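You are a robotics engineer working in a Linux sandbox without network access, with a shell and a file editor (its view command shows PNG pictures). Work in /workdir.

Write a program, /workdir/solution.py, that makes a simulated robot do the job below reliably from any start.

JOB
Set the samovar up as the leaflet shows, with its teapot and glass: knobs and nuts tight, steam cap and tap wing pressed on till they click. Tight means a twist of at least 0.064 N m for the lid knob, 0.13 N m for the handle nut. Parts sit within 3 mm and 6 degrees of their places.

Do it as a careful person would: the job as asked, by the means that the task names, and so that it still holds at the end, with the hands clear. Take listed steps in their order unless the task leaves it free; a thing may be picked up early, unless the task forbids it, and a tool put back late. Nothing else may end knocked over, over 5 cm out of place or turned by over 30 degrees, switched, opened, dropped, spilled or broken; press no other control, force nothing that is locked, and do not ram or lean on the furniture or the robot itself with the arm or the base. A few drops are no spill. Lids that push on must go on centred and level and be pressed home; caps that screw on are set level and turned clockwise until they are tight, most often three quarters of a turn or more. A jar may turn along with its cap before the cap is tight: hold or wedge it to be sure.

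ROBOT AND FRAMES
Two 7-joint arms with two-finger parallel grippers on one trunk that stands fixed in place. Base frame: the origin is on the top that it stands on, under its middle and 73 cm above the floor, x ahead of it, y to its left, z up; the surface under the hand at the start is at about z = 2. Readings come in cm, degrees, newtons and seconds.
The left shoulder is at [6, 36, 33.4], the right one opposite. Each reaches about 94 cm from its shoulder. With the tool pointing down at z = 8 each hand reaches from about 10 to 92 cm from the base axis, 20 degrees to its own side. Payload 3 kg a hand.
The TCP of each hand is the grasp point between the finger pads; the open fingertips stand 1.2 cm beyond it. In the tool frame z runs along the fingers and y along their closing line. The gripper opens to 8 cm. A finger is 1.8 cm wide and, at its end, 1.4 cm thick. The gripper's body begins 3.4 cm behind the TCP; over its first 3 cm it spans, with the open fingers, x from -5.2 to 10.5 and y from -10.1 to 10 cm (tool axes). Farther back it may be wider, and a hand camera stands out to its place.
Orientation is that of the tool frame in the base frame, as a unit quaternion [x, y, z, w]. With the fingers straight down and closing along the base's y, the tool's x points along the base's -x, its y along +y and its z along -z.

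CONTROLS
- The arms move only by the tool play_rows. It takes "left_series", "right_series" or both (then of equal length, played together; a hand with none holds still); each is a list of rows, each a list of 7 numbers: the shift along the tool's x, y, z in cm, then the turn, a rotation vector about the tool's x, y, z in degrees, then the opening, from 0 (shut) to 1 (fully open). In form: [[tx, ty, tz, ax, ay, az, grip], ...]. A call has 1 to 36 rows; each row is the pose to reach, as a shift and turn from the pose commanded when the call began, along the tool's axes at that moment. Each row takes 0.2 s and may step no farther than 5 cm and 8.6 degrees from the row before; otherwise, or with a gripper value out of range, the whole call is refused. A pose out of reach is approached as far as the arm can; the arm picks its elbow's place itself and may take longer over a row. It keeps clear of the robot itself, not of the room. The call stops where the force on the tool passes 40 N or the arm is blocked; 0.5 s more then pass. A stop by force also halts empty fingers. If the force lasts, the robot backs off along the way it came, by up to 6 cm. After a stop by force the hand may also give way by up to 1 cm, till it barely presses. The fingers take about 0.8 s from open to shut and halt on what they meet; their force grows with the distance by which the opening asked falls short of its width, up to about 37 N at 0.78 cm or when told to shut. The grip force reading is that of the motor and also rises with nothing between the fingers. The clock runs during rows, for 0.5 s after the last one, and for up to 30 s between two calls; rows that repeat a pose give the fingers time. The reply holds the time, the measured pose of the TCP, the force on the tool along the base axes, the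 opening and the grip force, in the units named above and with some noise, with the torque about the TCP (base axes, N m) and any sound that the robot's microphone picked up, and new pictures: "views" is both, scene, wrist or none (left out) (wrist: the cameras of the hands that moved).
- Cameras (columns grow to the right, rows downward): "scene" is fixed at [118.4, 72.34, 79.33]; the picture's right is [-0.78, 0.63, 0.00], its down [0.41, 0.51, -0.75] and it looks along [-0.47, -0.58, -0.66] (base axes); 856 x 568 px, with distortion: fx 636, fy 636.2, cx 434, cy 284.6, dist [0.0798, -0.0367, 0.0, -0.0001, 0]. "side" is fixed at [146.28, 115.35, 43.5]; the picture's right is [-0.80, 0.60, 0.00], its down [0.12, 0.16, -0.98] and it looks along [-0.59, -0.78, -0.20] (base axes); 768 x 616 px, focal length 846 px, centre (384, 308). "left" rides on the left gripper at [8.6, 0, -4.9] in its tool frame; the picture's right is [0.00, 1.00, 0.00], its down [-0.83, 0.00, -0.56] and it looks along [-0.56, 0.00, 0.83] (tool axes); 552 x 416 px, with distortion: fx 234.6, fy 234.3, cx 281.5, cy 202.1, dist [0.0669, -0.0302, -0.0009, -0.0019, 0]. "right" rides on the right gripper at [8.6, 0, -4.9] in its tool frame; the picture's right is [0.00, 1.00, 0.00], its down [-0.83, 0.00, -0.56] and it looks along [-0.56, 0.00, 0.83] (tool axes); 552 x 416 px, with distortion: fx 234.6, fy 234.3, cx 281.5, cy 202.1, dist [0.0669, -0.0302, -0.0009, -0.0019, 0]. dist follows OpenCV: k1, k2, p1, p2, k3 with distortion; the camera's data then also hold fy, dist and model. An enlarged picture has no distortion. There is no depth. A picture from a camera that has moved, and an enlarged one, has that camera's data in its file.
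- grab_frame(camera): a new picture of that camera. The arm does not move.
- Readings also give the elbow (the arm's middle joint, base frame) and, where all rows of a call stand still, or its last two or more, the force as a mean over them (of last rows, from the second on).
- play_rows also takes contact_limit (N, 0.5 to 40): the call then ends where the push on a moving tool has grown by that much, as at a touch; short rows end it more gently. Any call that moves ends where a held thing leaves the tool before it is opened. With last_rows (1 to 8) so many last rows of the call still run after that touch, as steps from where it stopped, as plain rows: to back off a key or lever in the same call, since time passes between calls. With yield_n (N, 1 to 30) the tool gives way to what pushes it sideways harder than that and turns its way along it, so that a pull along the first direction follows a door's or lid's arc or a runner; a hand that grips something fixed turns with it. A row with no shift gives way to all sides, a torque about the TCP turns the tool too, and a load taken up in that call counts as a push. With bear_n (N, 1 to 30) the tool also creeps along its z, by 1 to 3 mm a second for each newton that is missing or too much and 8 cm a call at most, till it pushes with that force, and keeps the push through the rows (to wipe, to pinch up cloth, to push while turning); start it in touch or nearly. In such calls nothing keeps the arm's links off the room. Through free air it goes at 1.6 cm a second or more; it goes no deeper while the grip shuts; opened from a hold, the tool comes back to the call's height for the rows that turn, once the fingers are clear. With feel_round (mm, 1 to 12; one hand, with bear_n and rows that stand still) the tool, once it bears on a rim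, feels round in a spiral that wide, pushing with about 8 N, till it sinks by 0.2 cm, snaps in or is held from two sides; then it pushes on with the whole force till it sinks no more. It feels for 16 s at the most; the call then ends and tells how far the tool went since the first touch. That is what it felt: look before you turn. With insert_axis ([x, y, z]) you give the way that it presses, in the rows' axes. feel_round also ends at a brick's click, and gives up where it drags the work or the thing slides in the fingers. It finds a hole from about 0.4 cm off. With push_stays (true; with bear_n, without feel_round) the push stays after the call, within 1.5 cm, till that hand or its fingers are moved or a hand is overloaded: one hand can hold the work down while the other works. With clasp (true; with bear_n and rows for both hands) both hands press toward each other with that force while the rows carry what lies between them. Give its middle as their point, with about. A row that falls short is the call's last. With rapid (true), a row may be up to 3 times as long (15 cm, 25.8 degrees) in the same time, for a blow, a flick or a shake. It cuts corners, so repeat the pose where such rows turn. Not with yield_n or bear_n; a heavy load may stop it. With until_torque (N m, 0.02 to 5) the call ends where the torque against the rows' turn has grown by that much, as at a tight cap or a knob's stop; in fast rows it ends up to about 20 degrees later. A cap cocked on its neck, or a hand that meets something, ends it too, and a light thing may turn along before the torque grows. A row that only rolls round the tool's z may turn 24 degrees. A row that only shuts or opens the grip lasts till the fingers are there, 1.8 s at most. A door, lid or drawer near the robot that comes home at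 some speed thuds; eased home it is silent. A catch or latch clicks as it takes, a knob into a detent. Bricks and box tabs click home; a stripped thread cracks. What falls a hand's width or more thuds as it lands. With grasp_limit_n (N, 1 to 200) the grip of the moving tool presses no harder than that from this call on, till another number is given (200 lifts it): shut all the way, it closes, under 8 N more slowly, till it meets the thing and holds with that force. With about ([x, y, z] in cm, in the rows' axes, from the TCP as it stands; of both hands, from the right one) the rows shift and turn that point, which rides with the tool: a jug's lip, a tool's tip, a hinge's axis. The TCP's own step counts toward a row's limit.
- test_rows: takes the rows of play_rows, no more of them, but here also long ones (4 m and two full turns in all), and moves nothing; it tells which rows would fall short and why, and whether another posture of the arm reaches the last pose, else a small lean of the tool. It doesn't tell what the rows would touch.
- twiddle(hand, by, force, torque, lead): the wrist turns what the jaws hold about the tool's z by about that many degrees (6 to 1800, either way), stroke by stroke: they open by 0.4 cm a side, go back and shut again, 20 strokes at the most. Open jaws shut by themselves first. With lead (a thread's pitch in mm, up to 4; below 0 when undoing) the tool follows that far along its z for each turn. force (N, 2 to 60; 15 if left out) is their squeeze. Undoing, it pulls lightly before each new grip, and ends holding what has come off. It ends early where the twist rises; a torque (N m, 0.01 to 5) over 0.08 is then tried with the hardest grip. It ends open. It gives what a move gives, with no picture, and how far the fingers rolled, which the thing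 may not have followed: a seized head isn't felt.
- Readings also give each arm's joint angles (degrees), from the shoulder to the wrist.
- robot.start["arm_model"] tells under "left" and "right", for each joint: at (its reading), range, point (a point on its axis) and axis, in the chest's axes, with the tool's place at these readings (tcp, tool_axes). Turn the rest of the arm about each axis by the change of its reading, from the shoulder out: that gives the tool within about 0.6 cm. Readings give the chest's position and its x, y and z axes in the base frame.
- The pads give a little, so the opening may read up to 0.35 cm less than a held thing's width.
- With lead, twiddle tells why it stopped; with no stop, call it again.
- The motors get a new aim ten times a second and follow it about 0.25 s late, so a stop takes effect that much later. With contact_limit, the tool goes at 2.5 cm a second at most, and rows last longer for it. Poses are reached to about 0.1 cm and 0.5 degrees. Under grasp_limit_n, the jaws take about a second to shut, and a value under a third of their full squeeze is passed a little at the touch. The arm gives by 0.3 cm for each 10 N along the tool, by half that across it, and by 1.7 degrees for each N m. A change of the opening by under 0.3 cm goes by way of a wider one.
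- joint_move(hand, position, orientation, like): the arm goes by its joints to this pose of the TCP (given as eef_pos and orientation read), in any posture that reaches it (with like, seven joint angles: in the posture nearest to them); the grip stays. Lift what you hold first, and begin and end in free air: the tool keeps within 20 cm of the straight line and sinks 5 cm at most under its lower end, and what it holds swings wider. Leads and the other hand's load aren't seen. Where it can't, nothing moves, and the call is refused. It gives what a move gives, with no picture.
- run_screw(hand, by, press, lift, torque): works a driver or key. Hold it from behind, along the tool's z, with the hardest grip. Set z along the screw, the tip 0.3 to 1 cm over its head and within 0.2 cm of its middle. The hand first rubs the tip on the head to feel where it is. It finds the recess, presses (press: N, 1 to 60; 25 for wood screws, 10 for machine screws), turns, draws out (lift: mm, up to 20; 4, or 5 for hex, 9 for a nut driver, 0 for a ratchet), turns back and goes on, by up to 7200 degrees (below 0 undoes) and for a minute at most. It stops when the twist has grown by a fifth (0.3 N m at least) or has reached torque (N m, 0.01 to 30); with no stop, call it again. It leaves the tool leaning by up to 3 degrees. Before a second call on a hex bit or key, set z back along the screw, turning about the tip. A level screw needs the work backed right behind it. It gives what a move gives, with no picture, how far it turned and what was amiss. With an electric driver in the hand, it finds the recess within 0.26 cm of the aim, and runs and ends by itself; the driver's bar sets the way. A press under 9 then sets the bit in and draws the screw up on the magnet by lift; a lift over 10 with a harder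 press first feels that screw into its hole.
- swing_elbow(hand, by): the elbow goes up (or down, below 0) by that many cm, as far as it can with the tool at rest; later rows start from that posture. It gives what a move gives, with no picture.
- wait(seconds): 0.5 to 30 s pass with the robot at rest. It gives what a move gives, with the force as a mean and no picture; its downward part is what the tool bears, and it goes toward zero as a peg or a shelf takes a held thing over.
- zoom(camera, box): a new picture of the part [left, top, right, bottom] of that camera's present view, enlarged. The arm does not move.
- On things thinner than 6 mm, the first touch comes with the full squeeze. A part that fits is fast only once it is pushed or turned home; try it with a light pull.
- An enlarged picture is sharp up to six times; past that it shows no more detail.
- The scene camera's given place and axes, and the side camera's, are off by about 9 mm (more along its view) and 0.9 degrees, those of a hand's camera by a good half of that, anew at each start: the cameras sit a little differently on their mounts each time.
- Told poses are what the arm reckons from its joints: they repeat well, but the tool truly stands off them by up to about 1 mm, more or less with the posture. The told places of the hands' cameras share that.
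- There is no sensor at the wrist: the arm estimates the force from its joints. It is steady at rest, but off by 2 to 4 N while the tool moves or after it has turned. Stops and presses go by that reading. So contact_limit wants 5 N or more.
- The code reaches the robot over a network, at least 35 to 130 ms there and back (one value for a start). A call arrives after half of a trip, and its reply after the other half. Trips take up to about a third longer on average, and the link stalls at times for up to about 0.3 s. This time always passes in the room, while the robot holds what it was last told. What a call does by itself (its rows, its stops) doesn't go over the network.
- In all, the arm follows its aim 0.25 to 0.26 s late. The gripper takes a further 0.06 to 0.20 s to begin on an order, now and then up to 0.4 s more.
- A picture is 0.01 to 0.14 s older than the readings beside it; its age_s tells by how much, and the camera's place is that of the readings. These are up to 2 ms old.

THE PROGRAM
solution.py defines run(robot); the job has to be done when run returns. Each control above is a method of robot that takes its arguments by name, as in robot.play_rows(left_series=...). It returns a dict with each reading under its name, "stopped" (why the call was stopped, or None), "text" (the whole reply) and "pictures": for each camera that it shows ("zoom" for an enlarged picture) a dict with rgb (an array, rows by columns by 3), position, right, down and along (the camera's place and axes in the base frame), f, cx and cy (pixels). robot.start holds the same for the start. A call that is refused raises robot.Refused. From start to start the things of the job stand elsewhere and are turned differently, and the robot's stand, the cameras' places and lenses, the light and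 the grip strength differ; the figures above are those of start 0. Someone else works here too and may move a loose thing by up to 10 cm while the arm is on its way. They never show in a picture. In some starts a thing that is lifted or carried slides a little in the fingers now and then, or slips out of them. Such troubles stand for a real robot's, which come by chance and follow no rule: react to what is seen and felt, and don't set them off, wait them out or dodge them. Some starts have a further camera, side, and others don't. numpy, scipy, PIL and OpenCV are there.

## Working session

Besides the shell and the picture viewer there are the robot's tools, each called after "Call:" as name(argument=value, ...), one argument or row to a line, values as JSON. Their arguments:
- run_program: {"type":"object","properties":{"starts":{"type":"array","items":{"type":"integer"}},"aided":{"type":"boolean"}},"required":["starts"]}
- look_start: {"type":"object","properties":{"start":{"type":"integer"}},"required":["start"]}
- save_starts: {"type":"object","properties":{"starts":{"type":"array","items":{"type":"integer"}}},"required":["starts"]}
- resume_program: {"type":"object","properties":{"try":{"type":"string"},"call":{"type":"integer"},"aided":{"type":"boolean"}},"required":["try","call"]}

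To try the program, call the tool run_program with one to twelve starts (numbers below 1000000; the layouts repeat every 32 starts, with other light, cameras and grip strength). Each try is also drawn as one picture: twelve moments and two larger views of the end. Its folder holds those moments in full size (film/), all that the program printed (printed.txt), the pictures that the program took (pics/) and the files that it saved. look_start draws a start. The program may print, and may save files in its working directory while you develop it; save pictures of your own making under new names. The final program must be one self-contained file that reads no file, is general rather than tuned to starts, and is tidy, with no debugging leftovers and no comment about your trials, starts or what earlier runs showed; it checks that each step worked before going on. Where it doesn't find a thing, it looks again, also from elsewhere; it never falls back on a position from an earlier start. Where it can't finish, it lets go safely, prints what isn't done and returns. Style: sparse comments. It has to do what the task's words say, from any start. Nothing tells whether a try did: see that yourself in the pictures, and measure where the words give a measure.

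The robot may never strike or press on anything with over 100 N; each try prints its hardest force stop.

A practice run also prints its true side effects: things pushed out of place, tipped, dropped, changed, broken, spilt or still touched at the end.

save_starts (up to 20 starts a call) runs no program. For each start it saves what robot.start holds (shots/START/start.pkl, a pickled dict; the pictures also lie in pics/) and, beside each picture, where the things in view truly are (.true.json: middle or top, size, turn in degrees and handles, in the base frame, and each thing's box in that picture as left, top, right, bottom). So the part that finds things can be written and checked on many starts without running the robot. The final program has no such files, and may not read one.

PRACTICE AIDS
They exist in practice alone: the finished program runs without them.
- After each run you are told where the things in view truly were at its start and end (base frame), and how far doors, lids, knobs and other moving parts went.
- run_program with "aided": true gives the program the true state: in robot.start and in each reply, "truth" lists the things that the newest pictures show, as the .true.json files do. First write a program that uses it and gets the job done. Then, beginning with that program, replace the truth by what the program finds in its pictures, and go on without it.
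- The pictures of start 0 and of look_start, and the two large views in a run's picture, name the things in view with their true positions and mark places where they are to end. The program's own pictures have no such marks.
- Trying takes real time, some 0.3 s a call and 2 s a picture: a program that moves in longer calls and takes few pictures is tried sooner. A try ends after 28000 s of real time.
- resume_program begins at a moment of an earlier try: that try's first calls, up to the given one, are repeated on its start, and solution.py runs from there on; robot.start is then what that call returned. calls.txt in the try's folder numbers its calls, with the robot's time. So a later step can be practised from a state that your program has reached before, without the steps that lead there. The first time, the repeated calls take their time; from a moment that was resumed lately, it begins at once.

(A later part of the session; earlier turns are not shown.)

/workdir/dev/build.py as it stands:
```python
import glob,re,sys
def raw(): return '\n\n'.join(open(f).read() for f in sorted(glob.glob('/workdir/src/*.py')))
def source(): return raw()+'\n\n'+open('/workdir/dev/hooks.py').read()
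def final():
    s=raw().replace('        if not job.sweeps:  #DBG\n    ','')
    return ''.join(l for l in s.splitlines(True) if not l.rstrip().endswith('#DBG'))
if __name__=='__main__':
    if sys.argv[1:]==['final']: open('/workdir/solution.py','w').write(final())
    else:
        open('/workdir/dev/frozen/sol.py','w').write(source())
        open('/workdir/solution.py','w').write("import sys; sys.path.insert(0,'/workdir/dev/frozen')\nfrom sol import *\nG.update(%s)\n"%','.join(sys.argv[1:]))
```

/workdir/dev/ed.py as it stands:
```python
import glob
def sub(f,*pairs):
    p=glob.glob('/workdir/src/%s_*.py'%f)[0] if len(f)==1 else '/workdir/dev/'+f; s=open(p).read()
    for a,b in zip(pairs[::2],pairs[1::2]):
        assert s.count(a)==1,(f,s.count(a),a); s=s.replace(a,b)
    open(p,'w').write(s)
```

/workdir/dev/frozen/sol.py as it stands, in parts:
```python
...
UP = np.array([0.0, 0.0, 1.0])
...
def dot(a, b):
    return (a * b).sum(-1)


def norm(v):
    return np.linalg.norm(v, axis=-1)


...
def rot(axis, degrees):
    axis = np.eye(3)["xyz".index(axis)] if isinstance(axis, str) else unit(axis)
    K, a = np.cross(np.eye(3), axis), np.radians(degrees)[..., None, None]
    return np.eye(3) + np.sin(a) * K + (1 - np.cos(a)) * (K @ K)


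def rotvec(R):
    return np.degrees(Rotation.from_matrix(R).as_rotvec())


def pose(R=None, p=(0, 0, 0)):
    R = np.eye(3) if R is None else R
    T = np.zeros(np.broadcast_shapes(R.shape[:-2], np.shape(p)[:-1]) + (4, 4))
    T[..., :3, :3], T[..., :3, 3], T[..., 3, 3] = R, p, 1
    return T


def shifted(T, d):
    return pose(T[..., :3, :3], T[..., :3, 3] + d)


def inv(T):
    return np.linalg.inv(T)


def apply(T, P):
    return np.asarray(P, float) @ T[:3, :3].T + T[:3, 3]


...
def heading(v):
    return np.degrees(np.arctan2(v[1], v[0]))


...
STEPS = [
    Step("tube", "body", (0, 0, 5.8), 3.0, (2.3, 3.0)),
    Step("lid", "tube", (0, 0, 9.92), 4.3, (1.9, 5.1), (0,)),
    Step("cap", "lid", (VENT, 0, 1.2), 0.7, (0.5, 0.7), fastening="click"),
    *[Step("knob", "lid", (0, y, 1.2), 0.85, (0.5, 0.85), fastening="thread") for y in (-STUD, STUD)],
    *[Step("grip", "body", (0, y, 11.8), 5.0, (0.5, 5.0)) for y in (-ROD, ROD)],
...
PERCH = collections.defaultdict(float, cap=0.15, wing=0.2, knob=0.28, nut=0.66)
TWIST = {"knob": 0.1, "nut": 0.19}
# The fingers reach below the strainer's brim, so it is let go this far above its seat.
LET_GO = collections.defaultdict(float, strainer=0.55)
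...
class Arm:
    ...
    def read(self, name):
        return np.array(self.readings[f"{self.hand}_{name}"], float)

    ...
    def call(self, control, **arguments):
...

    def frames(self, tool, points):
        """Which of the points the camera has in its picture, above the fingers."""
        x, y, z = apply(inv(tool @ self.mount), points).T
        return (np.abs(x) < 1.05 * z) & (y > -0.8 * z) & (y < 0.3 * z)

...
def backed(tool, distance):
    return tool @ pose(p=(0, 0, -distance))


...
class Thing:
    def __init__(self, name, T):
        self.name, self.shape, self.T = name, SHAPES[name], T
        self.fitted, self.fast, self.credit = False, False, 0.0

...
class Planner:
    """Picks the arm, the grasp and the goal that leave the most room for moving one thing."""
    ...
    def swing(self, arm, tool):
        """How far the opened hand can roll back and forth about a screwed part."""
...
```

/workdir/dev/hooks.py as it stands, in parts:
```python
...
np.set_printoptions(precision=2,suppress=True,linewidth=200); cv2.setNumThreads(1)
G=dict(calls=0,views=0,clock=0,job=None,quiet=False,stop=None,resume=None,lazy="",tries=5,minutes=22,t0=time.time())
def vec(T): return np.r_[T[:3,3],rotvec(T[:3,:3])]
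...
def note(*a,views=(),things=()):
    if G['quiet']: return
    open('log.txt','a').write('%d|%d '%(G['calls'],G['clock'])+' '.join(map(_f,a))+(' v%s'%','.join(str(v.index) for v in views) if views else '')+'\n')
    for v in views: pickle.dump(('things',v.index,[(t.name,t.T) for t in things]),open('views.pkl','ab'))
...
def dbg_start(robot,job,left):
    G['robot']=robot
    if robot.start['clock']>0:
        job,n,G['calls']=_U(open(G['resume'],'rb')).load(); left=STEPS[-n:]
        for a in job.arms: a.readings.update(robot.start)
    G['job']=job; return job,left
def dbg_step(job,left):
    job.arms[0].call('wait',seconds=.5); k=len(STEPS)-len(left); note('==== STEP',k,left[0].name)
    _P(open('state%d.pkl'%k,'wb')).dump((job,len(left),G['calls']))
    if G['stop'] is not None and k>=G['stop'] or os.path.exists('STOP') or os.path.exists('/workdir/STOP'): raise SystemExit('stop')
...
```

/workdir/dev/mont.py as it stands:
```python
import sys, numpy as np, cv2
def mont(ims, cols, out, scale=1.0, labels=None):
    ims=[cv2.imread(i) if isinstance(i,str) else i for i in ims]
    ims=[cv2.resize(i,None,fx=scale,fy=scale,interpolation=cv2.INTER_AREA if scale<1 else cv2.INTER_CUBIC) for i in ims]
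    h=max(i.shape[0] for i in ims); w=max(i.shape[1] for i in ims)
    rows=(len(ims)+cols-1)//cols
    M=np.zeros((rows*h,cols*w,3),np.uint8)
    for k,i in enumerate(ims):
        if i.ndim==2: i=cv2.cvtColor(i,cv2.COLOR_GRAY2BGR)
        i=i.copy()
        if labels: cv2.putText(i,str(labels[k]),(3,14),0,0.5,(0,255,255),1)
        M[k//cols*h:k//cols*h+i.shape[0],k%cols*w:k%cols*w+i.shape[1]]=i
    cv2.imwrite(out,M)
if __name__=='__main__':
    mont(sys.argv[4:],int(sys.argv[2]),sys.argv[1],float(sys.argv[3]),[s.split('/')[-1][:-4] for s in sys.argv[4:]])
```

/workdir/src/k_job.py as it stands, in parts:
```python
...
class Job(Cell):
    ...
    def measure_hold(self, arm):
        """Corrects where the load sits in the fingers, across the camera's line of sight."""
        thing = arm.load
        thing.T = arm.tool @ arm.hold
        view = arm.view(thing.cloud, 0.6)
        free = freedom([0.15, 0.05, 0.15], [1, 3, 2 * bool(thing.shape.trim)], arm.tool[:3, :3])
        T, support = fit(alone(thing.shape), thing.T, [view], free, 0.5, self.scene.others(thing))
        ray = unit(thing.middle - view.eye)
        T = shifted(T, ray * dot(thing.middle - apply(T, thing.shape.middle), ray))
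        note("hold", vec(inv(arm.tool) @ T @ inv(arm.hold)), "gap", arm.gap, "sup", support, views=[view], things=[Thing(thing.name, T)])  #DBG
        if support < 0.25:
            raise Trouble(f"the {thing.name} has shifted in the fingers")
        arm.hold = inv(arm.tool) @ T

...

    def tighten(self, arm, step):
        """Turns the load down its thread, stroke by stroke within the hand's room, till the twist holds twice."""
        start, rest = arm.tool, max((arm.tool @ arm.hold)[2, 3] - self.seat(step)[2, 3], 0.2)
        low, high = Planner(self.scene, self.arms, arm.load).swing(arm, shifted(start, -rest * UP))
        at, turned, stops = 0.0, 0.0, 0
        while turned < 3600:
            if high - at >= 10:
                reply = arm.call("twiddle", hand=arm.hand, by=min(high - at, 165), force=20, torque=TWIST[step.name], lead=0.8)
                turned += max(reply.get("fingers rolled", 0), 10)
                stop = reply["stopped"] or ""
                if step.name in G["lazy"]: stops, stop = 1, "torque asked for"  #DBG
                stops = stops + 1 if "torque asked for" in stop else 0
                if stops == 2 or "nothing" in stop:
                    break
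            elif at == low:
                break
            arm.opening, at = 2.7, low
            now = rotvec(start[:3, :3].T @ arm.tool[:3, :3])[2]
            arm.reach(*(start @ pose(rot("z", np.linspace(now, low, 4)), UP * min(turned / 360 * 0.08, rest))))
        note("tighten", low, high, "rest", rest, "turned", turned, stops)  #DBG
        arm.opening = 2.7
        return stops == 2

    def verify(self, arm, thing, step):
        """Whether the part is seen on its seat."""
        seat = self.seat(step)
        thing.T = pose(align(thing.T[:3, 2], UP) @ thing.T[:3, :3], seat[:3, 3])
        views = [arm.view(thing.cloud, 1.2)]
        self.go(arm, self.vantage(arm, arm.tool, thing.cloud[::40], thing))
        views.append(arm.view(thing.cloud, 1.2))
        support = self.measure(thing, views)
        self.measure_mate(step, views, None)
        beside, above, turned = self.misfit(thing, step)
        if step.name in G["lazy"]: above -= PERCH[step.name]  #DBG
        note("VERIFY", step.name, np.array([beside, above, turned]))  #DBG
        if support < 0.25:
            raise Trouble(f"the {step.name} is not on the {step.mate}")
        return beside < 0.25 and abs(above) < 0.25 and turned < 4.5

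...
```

```bash
cd /workdir; cat dev/mock.py dev/lv.py dev/dbg.py; cat runs/023_start23/log.txt | tail -30; ls runs/023_start23 runs/021_start23
```

```text
# kinematic stand-in: runs the job on saved scenes and reports the least clearances
from p1 import *
import dbg
class Mock:
    Refused=KeyError
    def __init__(s,J): s.J=J; s.t=0; s.T={a.hand:a.tool for a in J.arms}; s.q={a.hand:a.joints for a in J.arms}; s.gap={h:8. for h in HANDS}; s.w=0; s.bad={}; s.n=0; s.jm=0; s.pressed=False
    def arm(s,h): return s.J.arms[HANDS.index(h)]
    def reply(s,h,**k):
        s.n+=1; T=s.arm(h).chain.tool(s.q[h]); s.t+=.5
        return {h+'_eef_pos':T[:3,3],h+'_orientation':Rotation.from_matrix(T[:3,:3]).as_quat(),h+'_finger_gap':s.gap[h],h+'_joint angles':s.q[h],'stopped':None,'clock':s.t,**k}
    def flag(s,k,v): s.bad[s.step+':'+k]=round(float(min(v,s.bad.get(s.step+':'+k,9))),2)
    def check(s,h,Q,free):
        a=s.arm(h); O=s.J.scene.obstacles(a.load); g=O.arm_gap(a,Q).min()
        if g<.3: s.flag('arm',g)
        o=s.arm(HANDS[h=='right']); c,r=o.chain.spheres(s.q[o.hand]); g=(norm(a.chain.spheres(Q)[0][:,:,None]-c)-r).min()-5.7
        if g<3: s.flag('other',g)
        for T in a.chain.tool(Q):
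            g=min(O.hand_gap(T,hand_boxes(s.gap[h]+.1)),O.above_ground(T,hand_boxes(s.gap[h]))+.2)
            if g<=0 and len(Q)>1 and free: s.flag('hand',g)
        s.rel=False
    def play_rows(s,contact_limit=None,**k):
        h='left' if 'left_series' in k else 'right'; rows=np.array(k[h+'_series']); a=s.arm(h); T=np.array([s.T[h]@delta(r[:6]) for r in rows])
        d=inv(np.r_[[s.T[h]],T[:-1]])@T; assert len(rows)<=36 and norm(d[:,:3,3]).max()<5 and norm(rotvec(d[:,:3,:3])).max()<8.6
        s.gap[h]=rows[-1,6]*8 or s.w; Q=a.chain.follow(s.q[h],T); s.check(h,Q,(contact_limit or 0)<14 and not s.pressed); s.pressed=(contact_limit or 0)>14 or s.pressed and len(rows)==1; s.q[h]=Q[-1]; s.T[h]=T[-1]; s.t+=.2*len(rows)
        m=norm(a.chain.tool(Q)[:,:3,3]-T[:,:3,3]).max()
        if m>.7: s.flag('miss',-m)
        return s.reply(h,heard='snap' if (contact_limit or 0)>14 else None)
    def joint_move(s,hand,position,orientation,like):
        s.T[hand]=pose(Rotation.from_quat(orientation).as_matrix(),position); s.q[hand]=s.arm(hand).chain.follow(np.array(like),np.array([s.T[hand]]*3))[-1]; s.jm+=1; s.check(hand,s.q[hand][None],True); return s.reply(hand)
    def twiddle(s,hand,**k): return s.reply(hand,stopped='torque asked for')
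    def wait(s,seconds): return {}
def play(J,tag):
    M=Mock(J); M.step='start'; M.rel=False; out=[]; T0=time.time()
    for a in J.arms: a.robot=M
    dbg.dbg_call=lambda *a:None; Arm.view=lambda *a,**k:None; Job.measure=lambda *a,**k:.6; Job.measure_mate=lambda *a:True; Job.measure_hold=lambda *a:None
    Job.look_around=Job.survey=lambda *a:out.append('LOOK'); Job.inspect=lambda *a:[]
    def lower(self,arm,goal,beyond): arm.move(goal@inv(arm.hold),step=.5); return 0.
    Job.lower=lower
    def plan(p):
        M.w=p.grasp.width; M.step=p.thing.name; dt=time.time()-M.t0
        if not p.final or p.cost>6 or dt>8: out.append('%s%s %s%.0f p%d%s'%(p.thing.name,'' if p.final else '(%d>%d)'%(p.thing.tilt,tilt(p.goal)+.5),p.arm.hand[0],p.cost,p.grasp.pitch,' %ds'%dt if dt>8 else ''))
        M.t0=time.time()
    dbg.dbg_plan=plan; dbg._print=lambda *a:out.append('PRINT '+a[0])
    dbg.note=lambda *a,**k:out.append('%s %s'%(a[0],np.round(a[1],1))) if a[0] in('route fault','draw') else None
    M.t0=time.time()
    try: getattr(J,'arrange',int)()
    except Trouble as e: out.append('FAIL %s'%e)
    for step in STEPS:
        M.t0=time.time(); ts=[t for t in J.scene.named(step.name) if t.loose]
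        if not ts: out.append('NO '+step.name); continue
        try: J.install(step)
        except Trouble as e:
            out.append('FAIL %s %s %ds'%(e,[(*t.middle.round(1).tolist()[:2],int(t.tilt)) for t in ts],time.time()-M.t0)); t=ts[0]; t.T=J.seat(step)@pose(rot('z',step.facings[0])); t.fitted=True
    print(tag,'%ds'%(time.time()-T0),'sim %d calls %d jm %d:'%(M.t,M.n,M.jm),'; '.join(out),M.bad or '',flush=True)
import builtins; print=builtins.print
if __name__=='__main__':
    for s in map(int,sys.argv[1:]): play(job_of(s),s)
# python lv.py RUN_DIR_GLOB i j k ... : montage of logged views with the fitted things drawn
from dbg import *
def load(d):
    V={}; f=open(d+'/views.pkl','rb')
    while True:
        try: k,i,x=pickle.load(f)
        except Exception: return V
        if k=='view': V[i]=x
        elif i in V: V[i]['things']+=x
def rundir(a): return sorted(glob.glob('/workdir/runs/'+('*_start%s'%a if a.isdigit() else a)))[-1]
if __name__=='__main__':
    args=[a for a in sys.argv[1:] if '=' not in a]; o=dict(a.split('=') for a in sys.argv[1:] if '=' in a)
    ims=[]; labels=[]
    for a in args:
        if ':' in a: d,a=a.split(':'); V=load(rundir(d))
        for i in (range(int(a.split('-')[0]),int(a.split('-')[1])+1) if '-' in a else [int(a)]):
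            v=logview(V[i]); things=[] if 'raw' in o else [(SHAPES[n],T) for n,T in V[i]['scene']] if 'scene' in o else v.things
            ims.append(draw(v,things,k=float(o.get('k',1)),spacing=7,gamma=float(o.get('g',.6)))); labels.append('%s:%d'%(d,i))
    mont(ims,int(o.get('c',min(len(ims),3))),'/workdir/v/a.png',float(o.get('s',.75)),labels)
import os; os.environ['OMP_NUM_THREADS']=os.environ['OPENBLAS_NUM_THREADS']='1'
import sys,pickle,glob,time; sys.path.insert(0,'/workdir/dev')
import build; exec(compile(build.source(),'/workdir/dev/sol.py','exec')); open('/workdir/dev/sol.py','w').write(build.source())
from mont import mont
from truth import truth,start
np.set_printoptions(precision=3,suppress=True,linewidth=170)
def draw(view,things,k=2,spacing=4,crop=None,gamma=.7):
    im=cv2.resize((255*(view.rgb[...,::-1]/255.)**gamma).astype(np.uint8),None,fx=k,fy=k,interpolation=cv2.INTER_CUBIC)
    U=[]
    for m in things:
        P,D=sight(view,*m,[o for o in things if o is not m],spacing)
        uv=(view.project(P)+.5)*k-.5; U.append(uv)
        for u in uv: cv2.circle(im,(int(u[0]*16),int(u[1]*16)),10,(0,255,0),-1,cv2.LINE_AA,4)
    if crop is not None and len(U[0]):
        a=np.maximum(U[0].min(0)-crop,0).astype(int); b=(U[0].max(0)+crop).astype(int); im=im[a[1]:b[1],a[0]:b[0]]
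    return im
def delta(v): return pose(Rotation.from_rotvec(v[3:],degrees=True).as_matrix(),v[:3])
def vec(T): return np.r_[T[:3,3],rotvec(T[:3,:3])]
def plane(v,O,ex,ez,xr,zr,ppc,grid=True):
    from prof import rect
    R=v.camera; p=dict(rgb=v.rgb,position=v.eye,right=R[:3,0],down=R[:3,1],along=R[:3,2],f=v.f,cx=v.centre[0],cy=v.centre[1])
    return rect(p,np.array(O,float),np.array(ex,float),np.array(ez,float),xr,zr,ppc,grid)
def logview(p):
    v=View(p,p['camera']); v.fingers=[(FINGER,f) for f in p['fingers']]; v.things=[(SHAPES[n],T) for n,T in p['things']]; v.tag=p['tag']+' '+' '.join(n for n,T in p['things']); return v
def loadlog(run): return pickle.load(open(glob.glob('/workdir/runs/%03d_*/log.pkl'%int(run))[0],'rb'))
_lv=logview
def logview(p):
    if 'png' in p: p=dict(p,rgb=cv2.imdecode(p['png'],1))
    return _lv(p)
def survey(s): return pickle.load(open([f for f in sorted(glob.glob('/workdir/runs/*_start%d/log.pkl'%s)) if 14<=int(f.split('/')[-2][:3])<=18][-1],'rb'))
def bgr(v,g=.8): return (255*(v.rgb[...,::-1]/255.)**g).astype(np.uint8)
SV=[2,3,4,7,9,10,15,16,22,24,27,29]
def sweep_views(s,tags=('sweep',)): return [logview(p) for p in survey(s) if p['tag'] in tags]
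cv2.setNumThreads(1)
NAMES={'fire tube':'tube','glass holder':'holder','handle grip':'grip','handle nut':'nut','lid knob':'knob','samovar body':'body','samovar crown':'crown','samovar lid':'lid','small teapot':'teapot','small teapot lid':'potlid','tap spindle':'spindle','tea strainer':'strainer','waisted tea glass':'glass'}
def true_near(s,t):
    m=apply(t.T,t.shape.middle+np.array([{'body':5,'holder':1.05}.get(t.name,0),0,0]))
    q=min(truth(s%32),key=lambda q:norm(q['centre']-m)); return NAMES[q['name']],norm(q['centre']-m),q
def scene_of(s):
    S=Scene(); S.things=[Thing(*t) for t in pickle.load(open('/workdir/dev/scene%d.pkl'%s,'rb'))]; return S
G['quiet']=True
class FakeRobot:
    Refused=KeyError
def state(d,k):
    G['robot']=FakeRobot(); return _U(open('%s/state%d.pkl'%(d,k),'rb')).load()[0]
0|0 PLAN grip seat right cost 0.90 pitch 0 w 2.34 yaw -60 -60 cpu 1
8|11 measure grip [0.05 -0.08 -0.02 -0.00 0.00 -0.00] at [58.70 -32.13 2.78] tilt 0.54 sup [0.65 0.82] v0,1
11|16 took [0.01 0.03 -0.02 0.10 -0.06 0.00] sunk 0 gap -0.30 f [-0.60 -0.10 -0.60]
16|23 mate body [0.04 0.03 0.01] -0.08 sup 0.64 v2,3
17|23 hold [-0.05 -0.00 -0.08 0.08 -0.47 0.00] gap 2.04 sup 0.87 v4
20|28 lower [0.04 0.00 4.74 0.22 -0.15 -0.01] f [0.50 -0.80 0.20] gap 2.04 True
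21|30 lower [0.03 -0.01 3.83 0.22 -0.15 -0.01] f [0.70 0.30 1.20] gap 2.04 True
22|31 lower [0.03 -0.03 3.80 0.22 -0.15 -0.01] f [-1.20 -0.70 -2.60] gap 2.04 True
27|37 mate body [-0.01 -0.04 0.02] -0.03 sup 0.73 v5,6
28|37 hold [0.00 -0.00 -0.00 0.11 -0.06 -0.00] gap 2.04 sup 0.87 v7
31|47 lower [-0.00 0.03 -0.04 -0.12 0.19 0.12] f [-1.90 -1.40 0.80] gap 2.04 True
36|52 measure grip [0.01 0.06 -0.05 0.00 -0.00 -0.00] at [61.99 -4.86 13.78] tilt 0.65 sup [0.81 0.74] v8,9
36|52 mate body [-0.00 -0.00 -0.04] 0.09 sup 0.67 v8,9
36|52 VERIFY grip [0.07 -0.01 0.00]
40|58 measure nut [0.05 -0.07 0.02 -0.00 -0.00 -0.00] at [69.84 -39.85 2.02] tilt 0.19 sup [0.64 0.74] v10,11
43|63 took [0.01 0.02 -0.06 0.25 0.03 -0.37] sunk 0 gap -0.08 f [-1.00 -1.40 0.00]
48|70 mate body [0.02 0.01 0.02] 0.03 sup 0.58 v12,13
49|70 hold [-0.01 -0.00 -0.02 0.00 -0.30 0.00] gap 1.78 sup 0.76 v14
52|75 lower [0.03 -0.01 0.62 -0.12 -0.29 0.15] f [-0.20 0.20 1.10] gap 1.78 True
53|76 lower [0.02 -0.00 0.62 0.03 0.16 -0.01] f [0.00 -0.30 -1.00] gap 1.78 True
53|76 -140.00 10.00
54|76 (19.3, -1.0, [90.0, -119.0])
runs/021_start23:
calls.txt
film
film.png
joints.txt
log.txt
pics
printed.txt
solution.py
state0.pkl
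state1.pkl
state2.pkl
state3.pkl
state4.pkl
state5.pkl
state6.pkl
state7.pkl
views.pkl

runs/023_start23:
calls.txt
film
film.png
joints.txt
log.txt
pics
printed.txt
solution.py
views.pkl
```

View /workdir/start0/pics/000_scene.png

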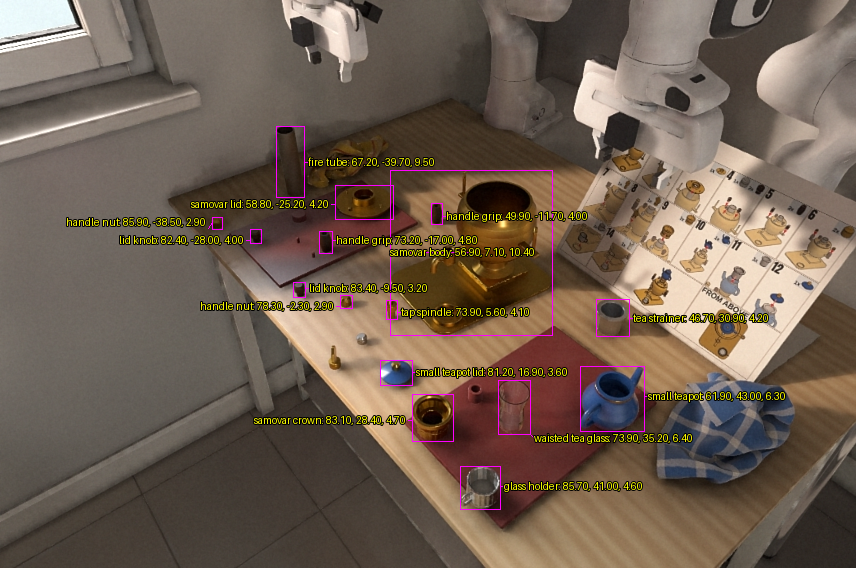

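```bash
cd /workdir; cat solution.py; cat dev/p1.py; tail -45 runs/021_start23/log.txt | cut -c1-220; grep STEP runs/021_start23/log.txt; tail -5 runs/021_start23/calls.txt | cut -c1-200
```

```text
import sys; sys.path.insert(0,'/workdir/dev/frozen')
from sol import *
G.update(minutes=12)
def run(robot):
    import sol
    G['robot']=robot; A=robot.start['right_eef_pos'][0]; zero=abs(A-65.04)<.1
    job=sol._U(open('/workdir/runs/%s/state0.pkl'%('016_start0' if zero else '021_start23'),'rb')).load()[0]; G['job']=job; job.scene.mishaps=[]
    for a in job.arms: a.readings=dict(robot.start); a.opening=a.gap
    for k in ((0,1) if zero else (5,)): job.install(STEPS[k])
    step=STEPS[3 if zero else 7]; plan=job.choose(step); arm=plan.arm; job.take(plan); job.lift(arm); h=arm.hand
    job.insert(arm,step,pose(job.seat(step)[:3,:3].T@plan.goal[:3,:3])); depth=.25 if zero else .6; pitch=.08 if zero else .1
    start=arm.tool; low,high=Planner(job.scene,job.arms,arm.load).swing(arm,shifted(start,-depth*UP)); note(low,high)
    def now(): return rotvec(start[:3,:3].T@arm.tool[:3,:3])[2]
    def roll(b,g,st=23): 
        d=b-now(); n=int(abs(d)/st)+1; return [[0,0,0,0,0,d*min(k+1,n)/n,g/8] for k in range(n)]
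    def nut():
        r=arm.call('grab_frame',camera=h); t=min(r['truth'],key=lambda t:norm(np.array(t['centre'])-arm.tool[:3,3])); return t['centre'][2],t['yaw'],[t['yaw'] for t in r['truth'] if t['name'] in('samovar body','samovar lid')]
    def rows(R,**o): return arm.call('play_rows',**{h+'_series':R},**o)
    def back(): rows([[0,0,0,0,0,0,2.6/8]]); b=roll(low,2.6); d=(inv(arm.tool)@start)[:3,3]+UP*min(depth,total/360*pitch); rows([[*d,*x[3:]] for x in b+[b[-1]]])
    total=0; note(nut())
    while total<(850 if zero else 1950):
        back(); rows([[0]*7]+roll(high,0)); total+=now()-low
    note(total,nut())
    for f,tq in [(4,.03)]*5+[(8,.03),(12,.05),(20,.064),(30,.08),(30,.1),(37,.13),(37,.16),(37,.2),(37,.25)][:7 if zero else 9]:
        back(); t=G['clock']; r=arm.call('twiddle',hand=h,by=min(high-low,80 if f==4 else 50),force=f,torque=tq,lead=pitch*10); total+=r['fingers rolled']
        note('TW',f,tq,G['clock']-t,r['fingers rolled'],r['strokes'],r['stopped'],nut())
    for k in range(3): back(); rows([[0]*7]+roll(high,0)); note('FULL',nut())
    for lim in (10,200):
        back(); rows([[0]*7],grasp_limit_n=lim); f0=arm.force; z=arm.tool[2,3]; o=[]
        for k in range(4): rows([[0,0,.1*j*(1 if lim>20 else -1)*(.7 if lim>20 else .5),0,0,0,0] for j in (1,2,3)]); o+=[arm.tool[2,3]-z,(arm.force-f0)[2]]
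        note('AXIAL',lim,np.array(o),arm.read('grasp_force'))
    back()
# mock planning over saved scenes
from lv import *
def job_of(s):
    r=FakeRobot(); r.start=start(s); J=Job(r)
    if not os.path.exists('scene%d.pkl'%s):
        d=[d for d in sorted(glob.glob('/workdir/runs/*/state0.pkl')) if int(d.split('start')[1].split('/')[0])%32==s][0]
        pickle.dump([(t.name,t.T) for t in state(d[:-11],0).scene.things],open('scene%d.pkl'%s,'wb'))
    J.scene=scene_of(s); J.scene.wall=J.scene.things[0].T[1,3]-32.3; return J
if __name__=='__main__':
  for s in map(int,sys.argv[1:]):
    J=job_of(s); out=[]; T0=time.time()
    for step in STEPS:
        if not any(t.loose for t in J.scene.named(step.name)): out.append('NO '+step.name); continue
        for k in range(5):
            t0=time.time()
            try: p=J.choose(step); final=p.final
            except Trouble as e: out.append('FAIL %s %s %ds'%(e,[(t.middle.round(1).tolist(),int(t.tilt)) for t in J.scene.named(step.name) if t.loose],time.time()-t0)); t=[t for t in J.scene.named(step.name) if t.loose][0]; t.T=J.seat(step)@pose(rot('z',step.facings[0])); t.fitted=True; break
            dt=time.time()-t0
            if not final or p.cost>5 or dt>5: out.append('%s%s %s%.1f p%d%s'%(p.thing.name,'' if final else ' STAGE(%d>%d)'%(p.thing.tilt,angle(p.goal[:3,2],UP)+.5),p.arm.hand[0],p.cost,p.grasp.pitch,' %ds'%dt if dt>5 else ''))
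            p.thing.T=shifted(p.goal,-UP*LET_GO[step.name]*final)
            if final: p.thing.fitted=True; break
            J.scene.drop(p.thing)
        else: out.append('LOOP'); t=[t for t in J.scene.named(step.name) if t.loose][0]; t.T=J.seat(step)@pose(rot('z',step.facings[0])); t.fitted=True
    print(s,'%ds'%(time.time()-T0),'; '.join(out),flush=True)
340|777 mate body [-0.06 -0.01 -0.02] -0.21 sup 0.47 v94,95
340|777 VERIFY nut [0.02 0.07 0.00]
340|777 PLAN nut seat right cost 1.53 pitch 0 w 1.86 yaw 70 70 cpu 61
344|783 measure nut [0.04 -0.01 -0.01 0.00 -0.00 -0.00] at [61.95 -4.85 17.79] tilt 0.38 sup [0.69 0.70] v96,97
347|788 took [-0.02 -0.02 -0.02 0.07 -0.09 -0.02] sunk 0 gap -0.05 f [1.70 -0.60 0.10]
382|1059   ! twiddle [61.90 -4.96 19.02] None the twist at the wrist rose to the torque asked for 64.0
407|1251 tighten -80.00 45.00 rest 0.20 turned 3609.00 0
411|1255   ! joint_move [62.02 -4.84 23.09] None None 
412|1257   ! joint_move [62.00 -4.83 23.11] None None 
414|1258 measure nut [0.00 0.10 0.07 0.00 -0.00 0.00] at [61.86 -4.95 17.80] tilt 0.42 sup [0.72 0.67] v98,99
414|1258 mate body [-0.04 -0.02 0.01] 0.08 sup 0.48 v98,99
414|1258 VERIFY nut [0.07 0.07 0.00]
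414|1258 PLAN nut seat right cost 1.45 pitch 0 w 1.86 yaw 39 39 cpu 64
416|1265   ! joint_move [67.33 -0.62 25.36] None None 
420|1268 measure nut [-0.03 -0.04 -0.03 -0.00 0.00 0.00] at [61.91 -4.93 17.77] tilt 0.29 sup [0.64 0.66] v100,101
423|1273 took [0.01 -0.01 0.01 0.22 0.08 -0.17] sunk 0 gap -0.08 f [0.70 -1.50 0.30]
483|1707 tighten -110.00 15.00 rest 0.20 turned 3640.00 0
487|1711   ! joint_move [61.98 -4.86 22.97] None None 
488|1713   ! joint_move [61.99 -4.86 22.98] None None 
490|1714 measure nut [0.11 -0.06 0.05 -0.00 -0.00 -0.00] at [61.80 -4.98 17.79] tilt 0.94 sup [0.72 0.70] v102,103
490|1714 mate body [-0.07 -0.03 -0.02] -0.16 sup 0.45 v102,103
490|1714 VERIFY nut [0.07 0.08 0.00]
490|1714 PLAN nut seat right cost 1.50 pitch 0 w 1.86 yaw 39 39 cpu 66
492|1721   ! joint_move [68.98 0.70 24.78] None None 
496|1724 measure nut [-0.01 0.01 0.00 -0.00 0.00 -0.00] at [61.81 -4.97 17.79] tilt 0.62 sup [0.69 0.66] v104,105
499|1729 took [-0.00 -0.04 0.02 0.03 0.25 0.55] sunk 0 gap -0.05 f [3.10 -1.60 0.60]
557|2164 tighten -115.00 15.00 rest 0.20 turned 3655.00 0
561|2168   ! joint_move [61.90 -5.08 23.00] None None 
562|2170   ! joint_move [61.88 -5.08 22.98] None None 
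564|2171 measure nut [-0.18 -0.14 0.09 -0.00 -0.00 -0.01] at [61.67 -5.10 17.80] tilt 0.60 sup [0.72 0.68] v106,107
564|2171 mate body [-0.10 -0.07 0.01] -0.08 sup 0.41 v106,107
564|2171 VERIFY nut [0.12 0.08 0.00]
564|2171 PLAN nut seat right cost 1.69 pitch 0 w 1.86 yaw 54 54 cpu 69
568|2180   ! joint_move [67.20 2.25 25.11] None None 
570|2181 measure nut [0.03 0.01 0.03 0.00 0.00 0.00] at [61.69 -5.08 17.83] tilt 0.65 sup [0.70 0.66] v108,109
573|2186 took [-0.06 -0.01 0.01 -0.10 -0.05 0.10] sunk 0 gap -0.08 f [1.20 0.40 -0.70]
633|2604 tighten -95.00 30.00 rest 0.20 turned 3655.00 0
637|2608   ! joint_move [61.71 -5.09 23.41] None None 
638|2609   ! joint_move [61.70 -5.11 23.48] None None 
640|2611 measure nut [-0.08 0.11 0.06 0.00 -0.00 -0.00] at [61.62 -5.10 17.78] tilt 0.75 sup [0.72 0.66] v110,111
640|2611 mate body [-0.05 -0.01 -0.02] -0.07 sup 0.42 v110,111
640|2611 VERIFY nut [0.11 0.08 0.00]
640|2611 PRINT Stopped: debug limit. Not done: nut, nut, spindle, wing, crown, teapot, strainer, potlid, holder, glass.
642|2618   ! joint_move [41.97 -42.02 42.04] None None 
643|2619 END cpu 71.75
71|81 ==== STEP 0 tube
96|118 ==== STEP 1 lid
121|157 ==== STEP 2 cap
147|194 ==== STEP 3 knob
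172|233 ==== STEP 4 knob
204|282 ==== STEP 5 grip
229|321 ==== STEP 6 grip
254|361 ==== STEP 7 nut
639 2611.3 s play_rows
640 2611.4 s zoom
641 2616.9 s play_rows
642 2618.1 s joint_move
643 2619.2 s play_rows
```

```bash
cd /workdir; cat runs/022_start23/log.txt | cut -c1-200 | tail -40; cat runs/023_start0/log.txt | cut -c1-200 | tail -40
```

```text
22|37   ! play_rows [62.26 -5.32 16.18] the right tool went since the first touch: [0.11, -0.38, -5.0] stopped in row 2 (right hand): it sank and bears again, or is held from two sides; the commanded 
23|39 lower [0.01 0.00 -0.26 0.20 0.14 -0.06] f [-0.70 -0.50 2.90] gap 2.04 False
28|43 measure grip [-0.01 0.08 0.02 -0.00 -0.00 -0.00] at [61.99 -4.82 13.84] tilt 0.60 sup [0.79 0.75] v5,6
28|43 mate body [-0.01 0.00 0.03] 0.11 sup 0.63 v5,6
28|43 VERIFY grip [0.08 -0.01 0.00]
32|48 measure nut [0.08 -0.08 0.02 -0.00 -0.00 -0.00] at [69.87 -39.86 2.02] tilt 0.21 sup [0.64 0.75] v7,8
35|54 took [0.03 -0.02 -0.00 -0.22 0.08 -0.12] sunk 0 gap -0.08 f [0.40 0.50 1.10]
40|60 mate body [-0.01 0.02 -0.01] -0.01 sup 0.56 v9,10
41|60 hold [0.00 -0.00 -0.01 -0.01 -0.86 0.00] gap 1.78 sup 0.70 v11
44|66 lower [0.01 -0.04 0.57 0.09 -0.09 0.24] f [0.80 0.40 0.60] gap 1.78 True
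45|67 lower [0.01 -0.04 0.57 0.10 0.02 0.24] f [0.20 0.20 0.50] gap 1.78 True
45|67 -140.00 10.00
47|68 {'centre': [62.0, -4.9, 19.3], 'yaw': -2.0}
50|74 S 0 5.80 150 10 [-0.12 -0.00 0.06] [-7.80 -0.80 0.20] [13.20 -0.40 -0.20] [-12.50 5.40 -3.60] 1.78  {'centre': [62.0, -4.9, 19.3], 'yaw': -152.0}
52|80 S 1 6.00 300 10 [-0.05 -0.01 0.07] [4.50 -0.20 1.00] [6.10 -0.60 -1.50] [-9.80 1.70 -5.50] 1.81  
54|86 S 2 6.20 450 9 [-0.03 0.01 0.13] [-0.10 0.40 -1.30] [6.70 -0.60 1.10] [-8.70 1.60 -4.30] 1.78  
56|91 S 3 5.60 601 10 [-0.04 0.01 0.14] [-1.20 0.10 -0.20] [8.30 -1.40 -0.20] [-9.10 2.90 -3.20] 1.78  
59|98 S 4 6.30 750 9 [0.03 -0.02 0.20] [2.50 -0.20 0.50] [6.80 -1.10 0.40] [-8.90 1.40 -5.00] 1.81  {'centre': [62.0, -4.9, 19.1], 'yaw': -32.0}
61|104 S 5 6.20 901 10 [-0.06 -0.05 0.25] [0.00 -1.90 1.30] [5.20 -2.80 -1.70] [-11.20 0.80 -3.90] 1.78  
63|110 S 6 6.20 1051 10 [-0.08 -0.07 0.27] [-1.30 1.80 1.70] [7.70 -6.30 -2.00] [-8.30 5.10 -4.50] 1.78  
65|117 S 7 6.80 1202 10 [-0.08 -0.07 0.35] [-0.20 -2.80 -1.80] [5.00 -1.90 1.00] [-10.90 3.50 -4.10] 1.81  
68|123 S 8 6.20 1352 10 [-0.07 -0.04 0.36] [-2.40 1.70 2.20] [7.30 0.50 -0.80] [-9.40 4.50 -4.70] 1.78  {'centre': [61.9, -4.9, 18.9], 'yaw': 84.0}
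70|129 S 9 6.00 1503 10 [-0.05 -0.05 0.44] [0.40 0.30 -0.80] [2.30 -2.60 1.50] [-10.00 1.50 -3.90] 1.78  
72|135 S 10 6.20 1653 10 [-0.14 -0.06 0.48] [-3.00 0.80 1.10] [3.90 -1.50 0.60] [-10.30 2.10 -4.60] 1.81  
74|140   ! play_rows [61.95 -4.88 19.42] None stopped in row 3 (right hand): the torque grew by the amount asked; the commanded pose is now the measured one 
75|140 S 11 4.70 1658 -135 [0.01 -0.01 0.43] [-2.10 -0.50 0.70] [-0.30 -0.20 0.10] [1.50 1.30 0.80] 1.78 stopped in row 3 (right hand): the torque grew by the amount asked; th {'centre': [61.9, -4.9, 
78|145 S 12 4.90 1808 10 [-0.08 -0.06 0.50] [-0.10 0.20 -1.80] [2.80 -3.60 -0.60] [-9.70 3.40 -3.10] 1.78  {'centre': [61.9, -4.9, 18.8], 'yaw': -13.0}
80|152 S 13 6.70 1959 10 [-0.07 -0.07 0.55] [0.70 -1.50 0.70] [0.00 -3.80 -1.80] [-8.10 -1.20 -4.30] 1.81  
82|157 S 14 5.60 2109 10 [-0.13 -0.06 0.53] [-3.30 0.70 -1.00] [1.30 -2.00 1.30] [-8.80 0.10 -6.20] 1.81  
84|164 S 15 7.10 2259 10 [-0.03 -0.04 0.62] [-4.20 -0.90 0.90] [3.70 -2.90 1.50] [-10.90 2.00 -2.90] 1.78  
87|171 S 16 6.60 2410 10 [-0.09 -0.07 0.62] [-1.60 2.20 1.10] [3.20 -3.70 -0.20] [-7.90 0.60 -4.40] 1.78  {'centre': [61.9, -5.0, 18.7], 'yaw': -17.0}
89|176   ! play_rows [61.98 -4.92 19.25] None stopped in row 4 (right hand): the torque grew by the amount asked; the commanded pose is now the measured one 
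90|176 S 17 5.00 2439 -111 [-0.05 0.01 0.60] [-3.90 -1.40 0.00] [1.80 2.00 1.50] [-4.40 -0.90 0.30] 1.78 stopped in row 4 (right hand): the torque grew by the amount asked; th {'centre': [62.0, -5.0, 
92|181   ! play_rows [61.98 -4.89 19.26] None stopped in row 6 (right hand): the torque grew by the amount asked; the commanded pose is now the measured one 
94|182 T 0.10 16 [-1.80 -1.50 0.20] [0.50 1.20 -1.20] [-0.90 1.20 -0.50] 1.78 stopped in row 6 (right hand): the torque grew by the amount asked; the commanded pose is  {'centre': [61.9, -5.0, 18.7], 
98|190 T 0.16 60 [0.50 -0.60 1.30] [-3.90 2.00 -1.50] [-3.90 2.80 -1.10] 1.78  {'centre': [61.9, -5.0, 18.7], 'yaw': -18.0}
102|199 T 0.20 59 [-0.70 2.10 0.40] [-4.20 -0.90 -1.90] [-3.10 -0.90 -3.10] 1.78  {'centre': [61.9, -5.0, 18.7], 'yaw': -18.0}
106|209 T 0.30 59 [3.00 -0.60 -1.40] [-8.30 1.40 -1.00] [-6.10 0.10 0.10] 1.78  {'centre': [61.9, -5.0, 18.7], 'yaw': -19.0}
108|225   ! twiddle [61.98 -4.95 19.26] None the twist at the wrist rose to the torque asked for 61.0
109|225 clock: 225.9 right_wrist_force: [3.3, -0.3, -1.2] right_mean force: [3.96, 0.45, -1.11] right_wrist_torque: [-0.55, 0.03, -0.2] right_finger_gap: 2.96 right_grasp_force: 0.1 fingers rolled: 61
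61|90 mate tube [0.00 0.00 -0.01] -0.00 sup 0.79 v15,16
62|90 hold [0.01 -0.00 -0.00 -0.18 -0.29 0.11] gap 4.81 sup 0.59 v17
65|99 lower [0.07 -0.00 0.09 0.13 -0.13 -0.01] f [0.90 -1.20 0.00] gap 4.81 True
70|104 measure lid [0.03 -0.05 0.06 -0.00 0.00 -0.27] at [51.93 7.63 17.73] tilt 0.30 sup [0.55 0.55] v18,19
70|104 mate tube [0.02 -0.01 0.03] -0.00 sup 0.63 v18,19
70|104 VERIFY lid [0.05 0.03 0.28]
74|110 measure knob [0.05 0.09 -0.00 0.00 -0.00 -0.00] at [82.40 -27.99 2.80] tilt 0.65 sup [0.49 0.63] v20,21
77|116 took [-0.05 0.01 0.02 -0.32 -0.06 -0.06] sunk 0 gap -0.13 f [-0.10 -0.20 1.30]
82|124 mate lid [-0.05 0.01 0.07] -0.13 sup 0.63 v22,23
83|124 hold [-0.02 0.00 -0.04 -0.08 -0.45 0.00] gap 1.79 sup 0.66 v24
86|129 lower [0.02 -0.01 0.29 0.35 -0.03 -0.09] f [0.00 -0.30 0.60] gap 1.79 True
87|130 lower [-0.00 0.01 0.29 -0.10 0.12 -0.09] f [-0.20 -0.60 0.50] gap 1.79 True
87|130 -15.00 55.00
88|130 (20.5, 74.0, [84.0, 83.0])
128|187 912.77 (20.3, -120.0, [84.0, 82.0])
132|204 TW 4 0.03 15.10 70.00 3 None (20.2, 174.0, [84.0, 81.0])
136|215 TW 4 0.03 8.30 70.00 2 None (20.2, 105.0, [84.0, 81.0])
139|230   ! twiddle [51.34 3.03 21.19] None the twist at the wrist rose to the torque asked for 9.0
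140|230 TW 4 0.03 12.00 9.00 2 the twist at the wrist rose to the torque asked for (20.2, 96.0, [84.0, 82.0])
143|245   ! twiddle [51.35 3.10 21.18] None the twist at the wrist rose to the torque asked for 2.0
144|245 TW 4 0.03 11.90 2.00 2 the twist at the wrist rose to the torque asked for (20.2, 105.0, [84.0, 84.0])
147|258   ! twiddle [51.34 3.07 21.11] None the twist at the wrist rose to the torque asked for 2.0
148|258 TW 4 0.03 11.40 2.00 2 the twist at the wrist rose to the torque asked for (20.2, 99.0, [84.0, 84.0])
151|272   ! twiddle [51.34 3.03 21.20] None the twist at the wrist rose to the torque asked for 1.0
152|272 TW 8 0.03 11.50 1.00 2 the twist at the wrist rose to the torque asked for (20.2, 99.0, [84.0, 84.0])
155|287   ! twiddle [51.27 3.10 21.12] None the twist at the wrist rose to the torque asked for 2.0
156|287 TW 12 0.05 12.60 2.00 2 the twist at the wrist rose to the torque asked for (20.2, 91.0, [84.0, 82.0])
159|300   ! twiddle [51.33 3.14 21.14] None the twist at the wrist rose to the torque asked for 3.0
160|300 TW 20 0.06 11.50 3.00 2 the twist at the wrist rose to the torque asked for (20.2, 85.0, [84.0, 83.0])
163|314   ! twiddle [51.31 3.11 21.21] None the twist at the wrist rose to the torque asked for 2.0
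164|314 TW 30 0.08 11.40 2.00 2 the twist at the wrist rose to the torque asked for (20.2, 75.0, [84.0, 84.0])
167|328   ! twiddle [51.35 3.10 21.16] None the twist at the wrist rose to the torque asked for 2.0
168|328 TW 30 0.10 12.00 2.00 2 the twist at the wrist rose to the torque asked for (20.2, 76.0, [84.0, 84.0])
171|342   ! twiddle [51.27 3.10 21.14] None the twist at the wrist rose to the torque asked for 9.0
172|342 TW 37 0.13 11.80 9.00 2 the twist at the wrist rose to the torque asked for (20.2, 75.0, [84.0, 83.0])
175|356   ! twiddle [51.30 3.22 21.25] None the twist at the wrist rose to the torque asked for 9.0
176|356 TW 37 0.16 12.10 9.00 2 the twist at the wrist rose to the torque asked for (20.2, 75.0, [84.0, 83.0])
180|360 FULL (20.2, 70.0, [84.0, 79.0])
184|365 FULL (20.2, 72.0, [84.0, 80.0])
188|370 FULL (20.2, 70.0, [84.0, 79.0])
```

```bash
cd /workdir/dev; cat > /tmp/e1.py <<'EOF'
from ed import sub
sub('c','''TWIST = {"knob": 0.1, "nut": 0.19}
''','''# A thread's pitch, its length in degrees, and the twist that it is tightened to.
THREADS = {"knob": (0.08, 1080, 0.1), "nut": (0.1, 2160, 0.15)}
''')
sub('g','self.fitted, self.fast, self.credit = False, False, 0.0','self.fitted, self.fast, self.screwed, self.credit = False, False, 0.0, 0.0')
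sub('f','''    def frames(self, tool, points):
''','''    def stroke(self, turn, goal):
        """Turns what stands between the jaws, opens them and rolls back to the goal."""
        step = inv(self.tool) @ goal
        legs = [(0, turn, 0)] * (turn > 0) + [(turn, heading(step[:3, 0]), self.opening / 8)]
        rows = np.array([(0, 0, 0, 0, 0, roll, grip) for a, b, grip in legs for roll in (*np.linspace(a, b, 2 + int(abs(b - a) / 23.5)), b)])
        rows[-1, :6] = *step[:3, 3], *rotvec(step[:3, :3])
        self.call("play_rows", **{f"{self.hand}_series": rows.round(4).tolist()})

    def frames(self, tool, points):
''')
s=open('/workdir/src/k_job.py').read()
a=s.index('    def tighten'); b=s.index('    def verify')
s=s[:a]+'''    def tighten(self, arm, step):
        """Runs the load down its thread, stroke by stroke within the hand's room, and turns on till the twist is felt."""
        thing, (pitch, length, twist) = arm.load, THREADS[step.name]
        home = shifted(arm.tool, -UP * pitch * max(length - thing.screwed, 0) / 360)
        low, high = Planner(self.scene, self.arms, thing).swing(arm, home)
        high = min(high, max(low + 160, 80))
        low, room, arm.opening = max(low, high - 160), high, 2.7
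        if step.name in G["lazy"]: arm.stroke(room, arm.tool); return True  #DBG
        limit = max(thing.screwed, length) + 500
        while thing.screwed < limit and high - low > 10:
            turn = np.clip(length - 40 - thing.screwed, 0, room)
            thing.screwed += turn
            if room > 10 and not turn:
                reply = arm.call("twiddle", hand=arm.hand, by=room, force=250 * twist, torque=twist, lead=10 * pitch)
                thing.screwed += max(reply.get("fingers rolled", 0), 10)
                note("tighten", low, high, thing.screwed, reply["stopped"], reply.get("strokes"), arm.force)  #DBG
                if reply["stopped"]:
                    return "torque asked for" in reply["stopped"]
            arm.stroke(turn, backed(home, pitch * max(length - thing.screwed, 0) / 360) @ pose(rot("z", low)))
            room = high - low
        return False

'''+s[b:]
open('/workdir/src/k_job.py','w').write(s)
sub('k','''        T = shifted(T, ray * dot(thing.middle - apply(T, thing.shape.middle), ray))
        note("hold", ''','''        slide = apply(T, thing.shape.middle) - thing.middle
        if norm(np.cross(slide, ray)) < 0.2:
            T = shifted(T, -ray * dot(slide, ray))
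        note("hold", float(dot(slide, ray)), ''')
sub('hooks.py','lazy="",','lazy="",only={},','''    G['job']=job; return job,left''','''    s=int(os.getcwd().split('start')[-1].split('_')[0])
    if isinstance(G['lazy'],dict): G['lazy']=G['lazy'].get(s,'')
    if s in G['only']: left=[STEPS[k] for k in G['only'][s]]
    G['job']=job; return job,left''',"k=len(STEPS)-len(left); note","k=[s is left[0] for s in STEPS].index(True); note","dump((job,len(left),G['calls']))","dump((job,len(STEPS)-k,G['calls']))")
EOF
PYTHONPATH=. python /tmp/e1.py; python build.py 'only={13:[0,1,3,4,5,7],23:[0,1,9,10,11,12,13,14,15,16]}' tries=3 minutes=18; cat ../solution.py; grep -n "PRINT" -B6 -A6 ../runs/021_start23/log.txt | head -40 | cut -c1-200
```

```text
import sys; sys.path.insert(0,'/workdir/dev/frozen')
from sol import *
G.update(only={13:[0,1,3,4,5,7],23:[0,1,9,10,11,12,13,14,15,16]},tries=3,minutes=18)
147-633|2604 tighten -95.00 30.00 rest 0.20 turned 3655.00 0
148-637|2608   ! joint_move [61.71 -5.09 23.41] None None 
149-638|2609   ! joint_move [61.70 -5.11 23.48] None None 
150-640|2611 measure nut [-0.08 0.11 0.06 0.00 -0.00 -0.00] at [61.62 -5.10 17.78] tilt 0.75 sup [0.72 0.66] v110,111
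151-640|2611 mate body [-0.05 -0.01 -0.02] -0.07 sup 0.42 v110,111
152-640|2611 VERIFY nut [0.11 0.08 0.00]
153:640|2611 PRINT Stopped: debug limit. Not done: nut, nut, spindle, wing, crown, teapot, strainer, potlid, holder, glass.
154-642|2618   ! joint_move [41.97 -42.02 42.04] None None 
155-643|2619 END cpu 71.75
```

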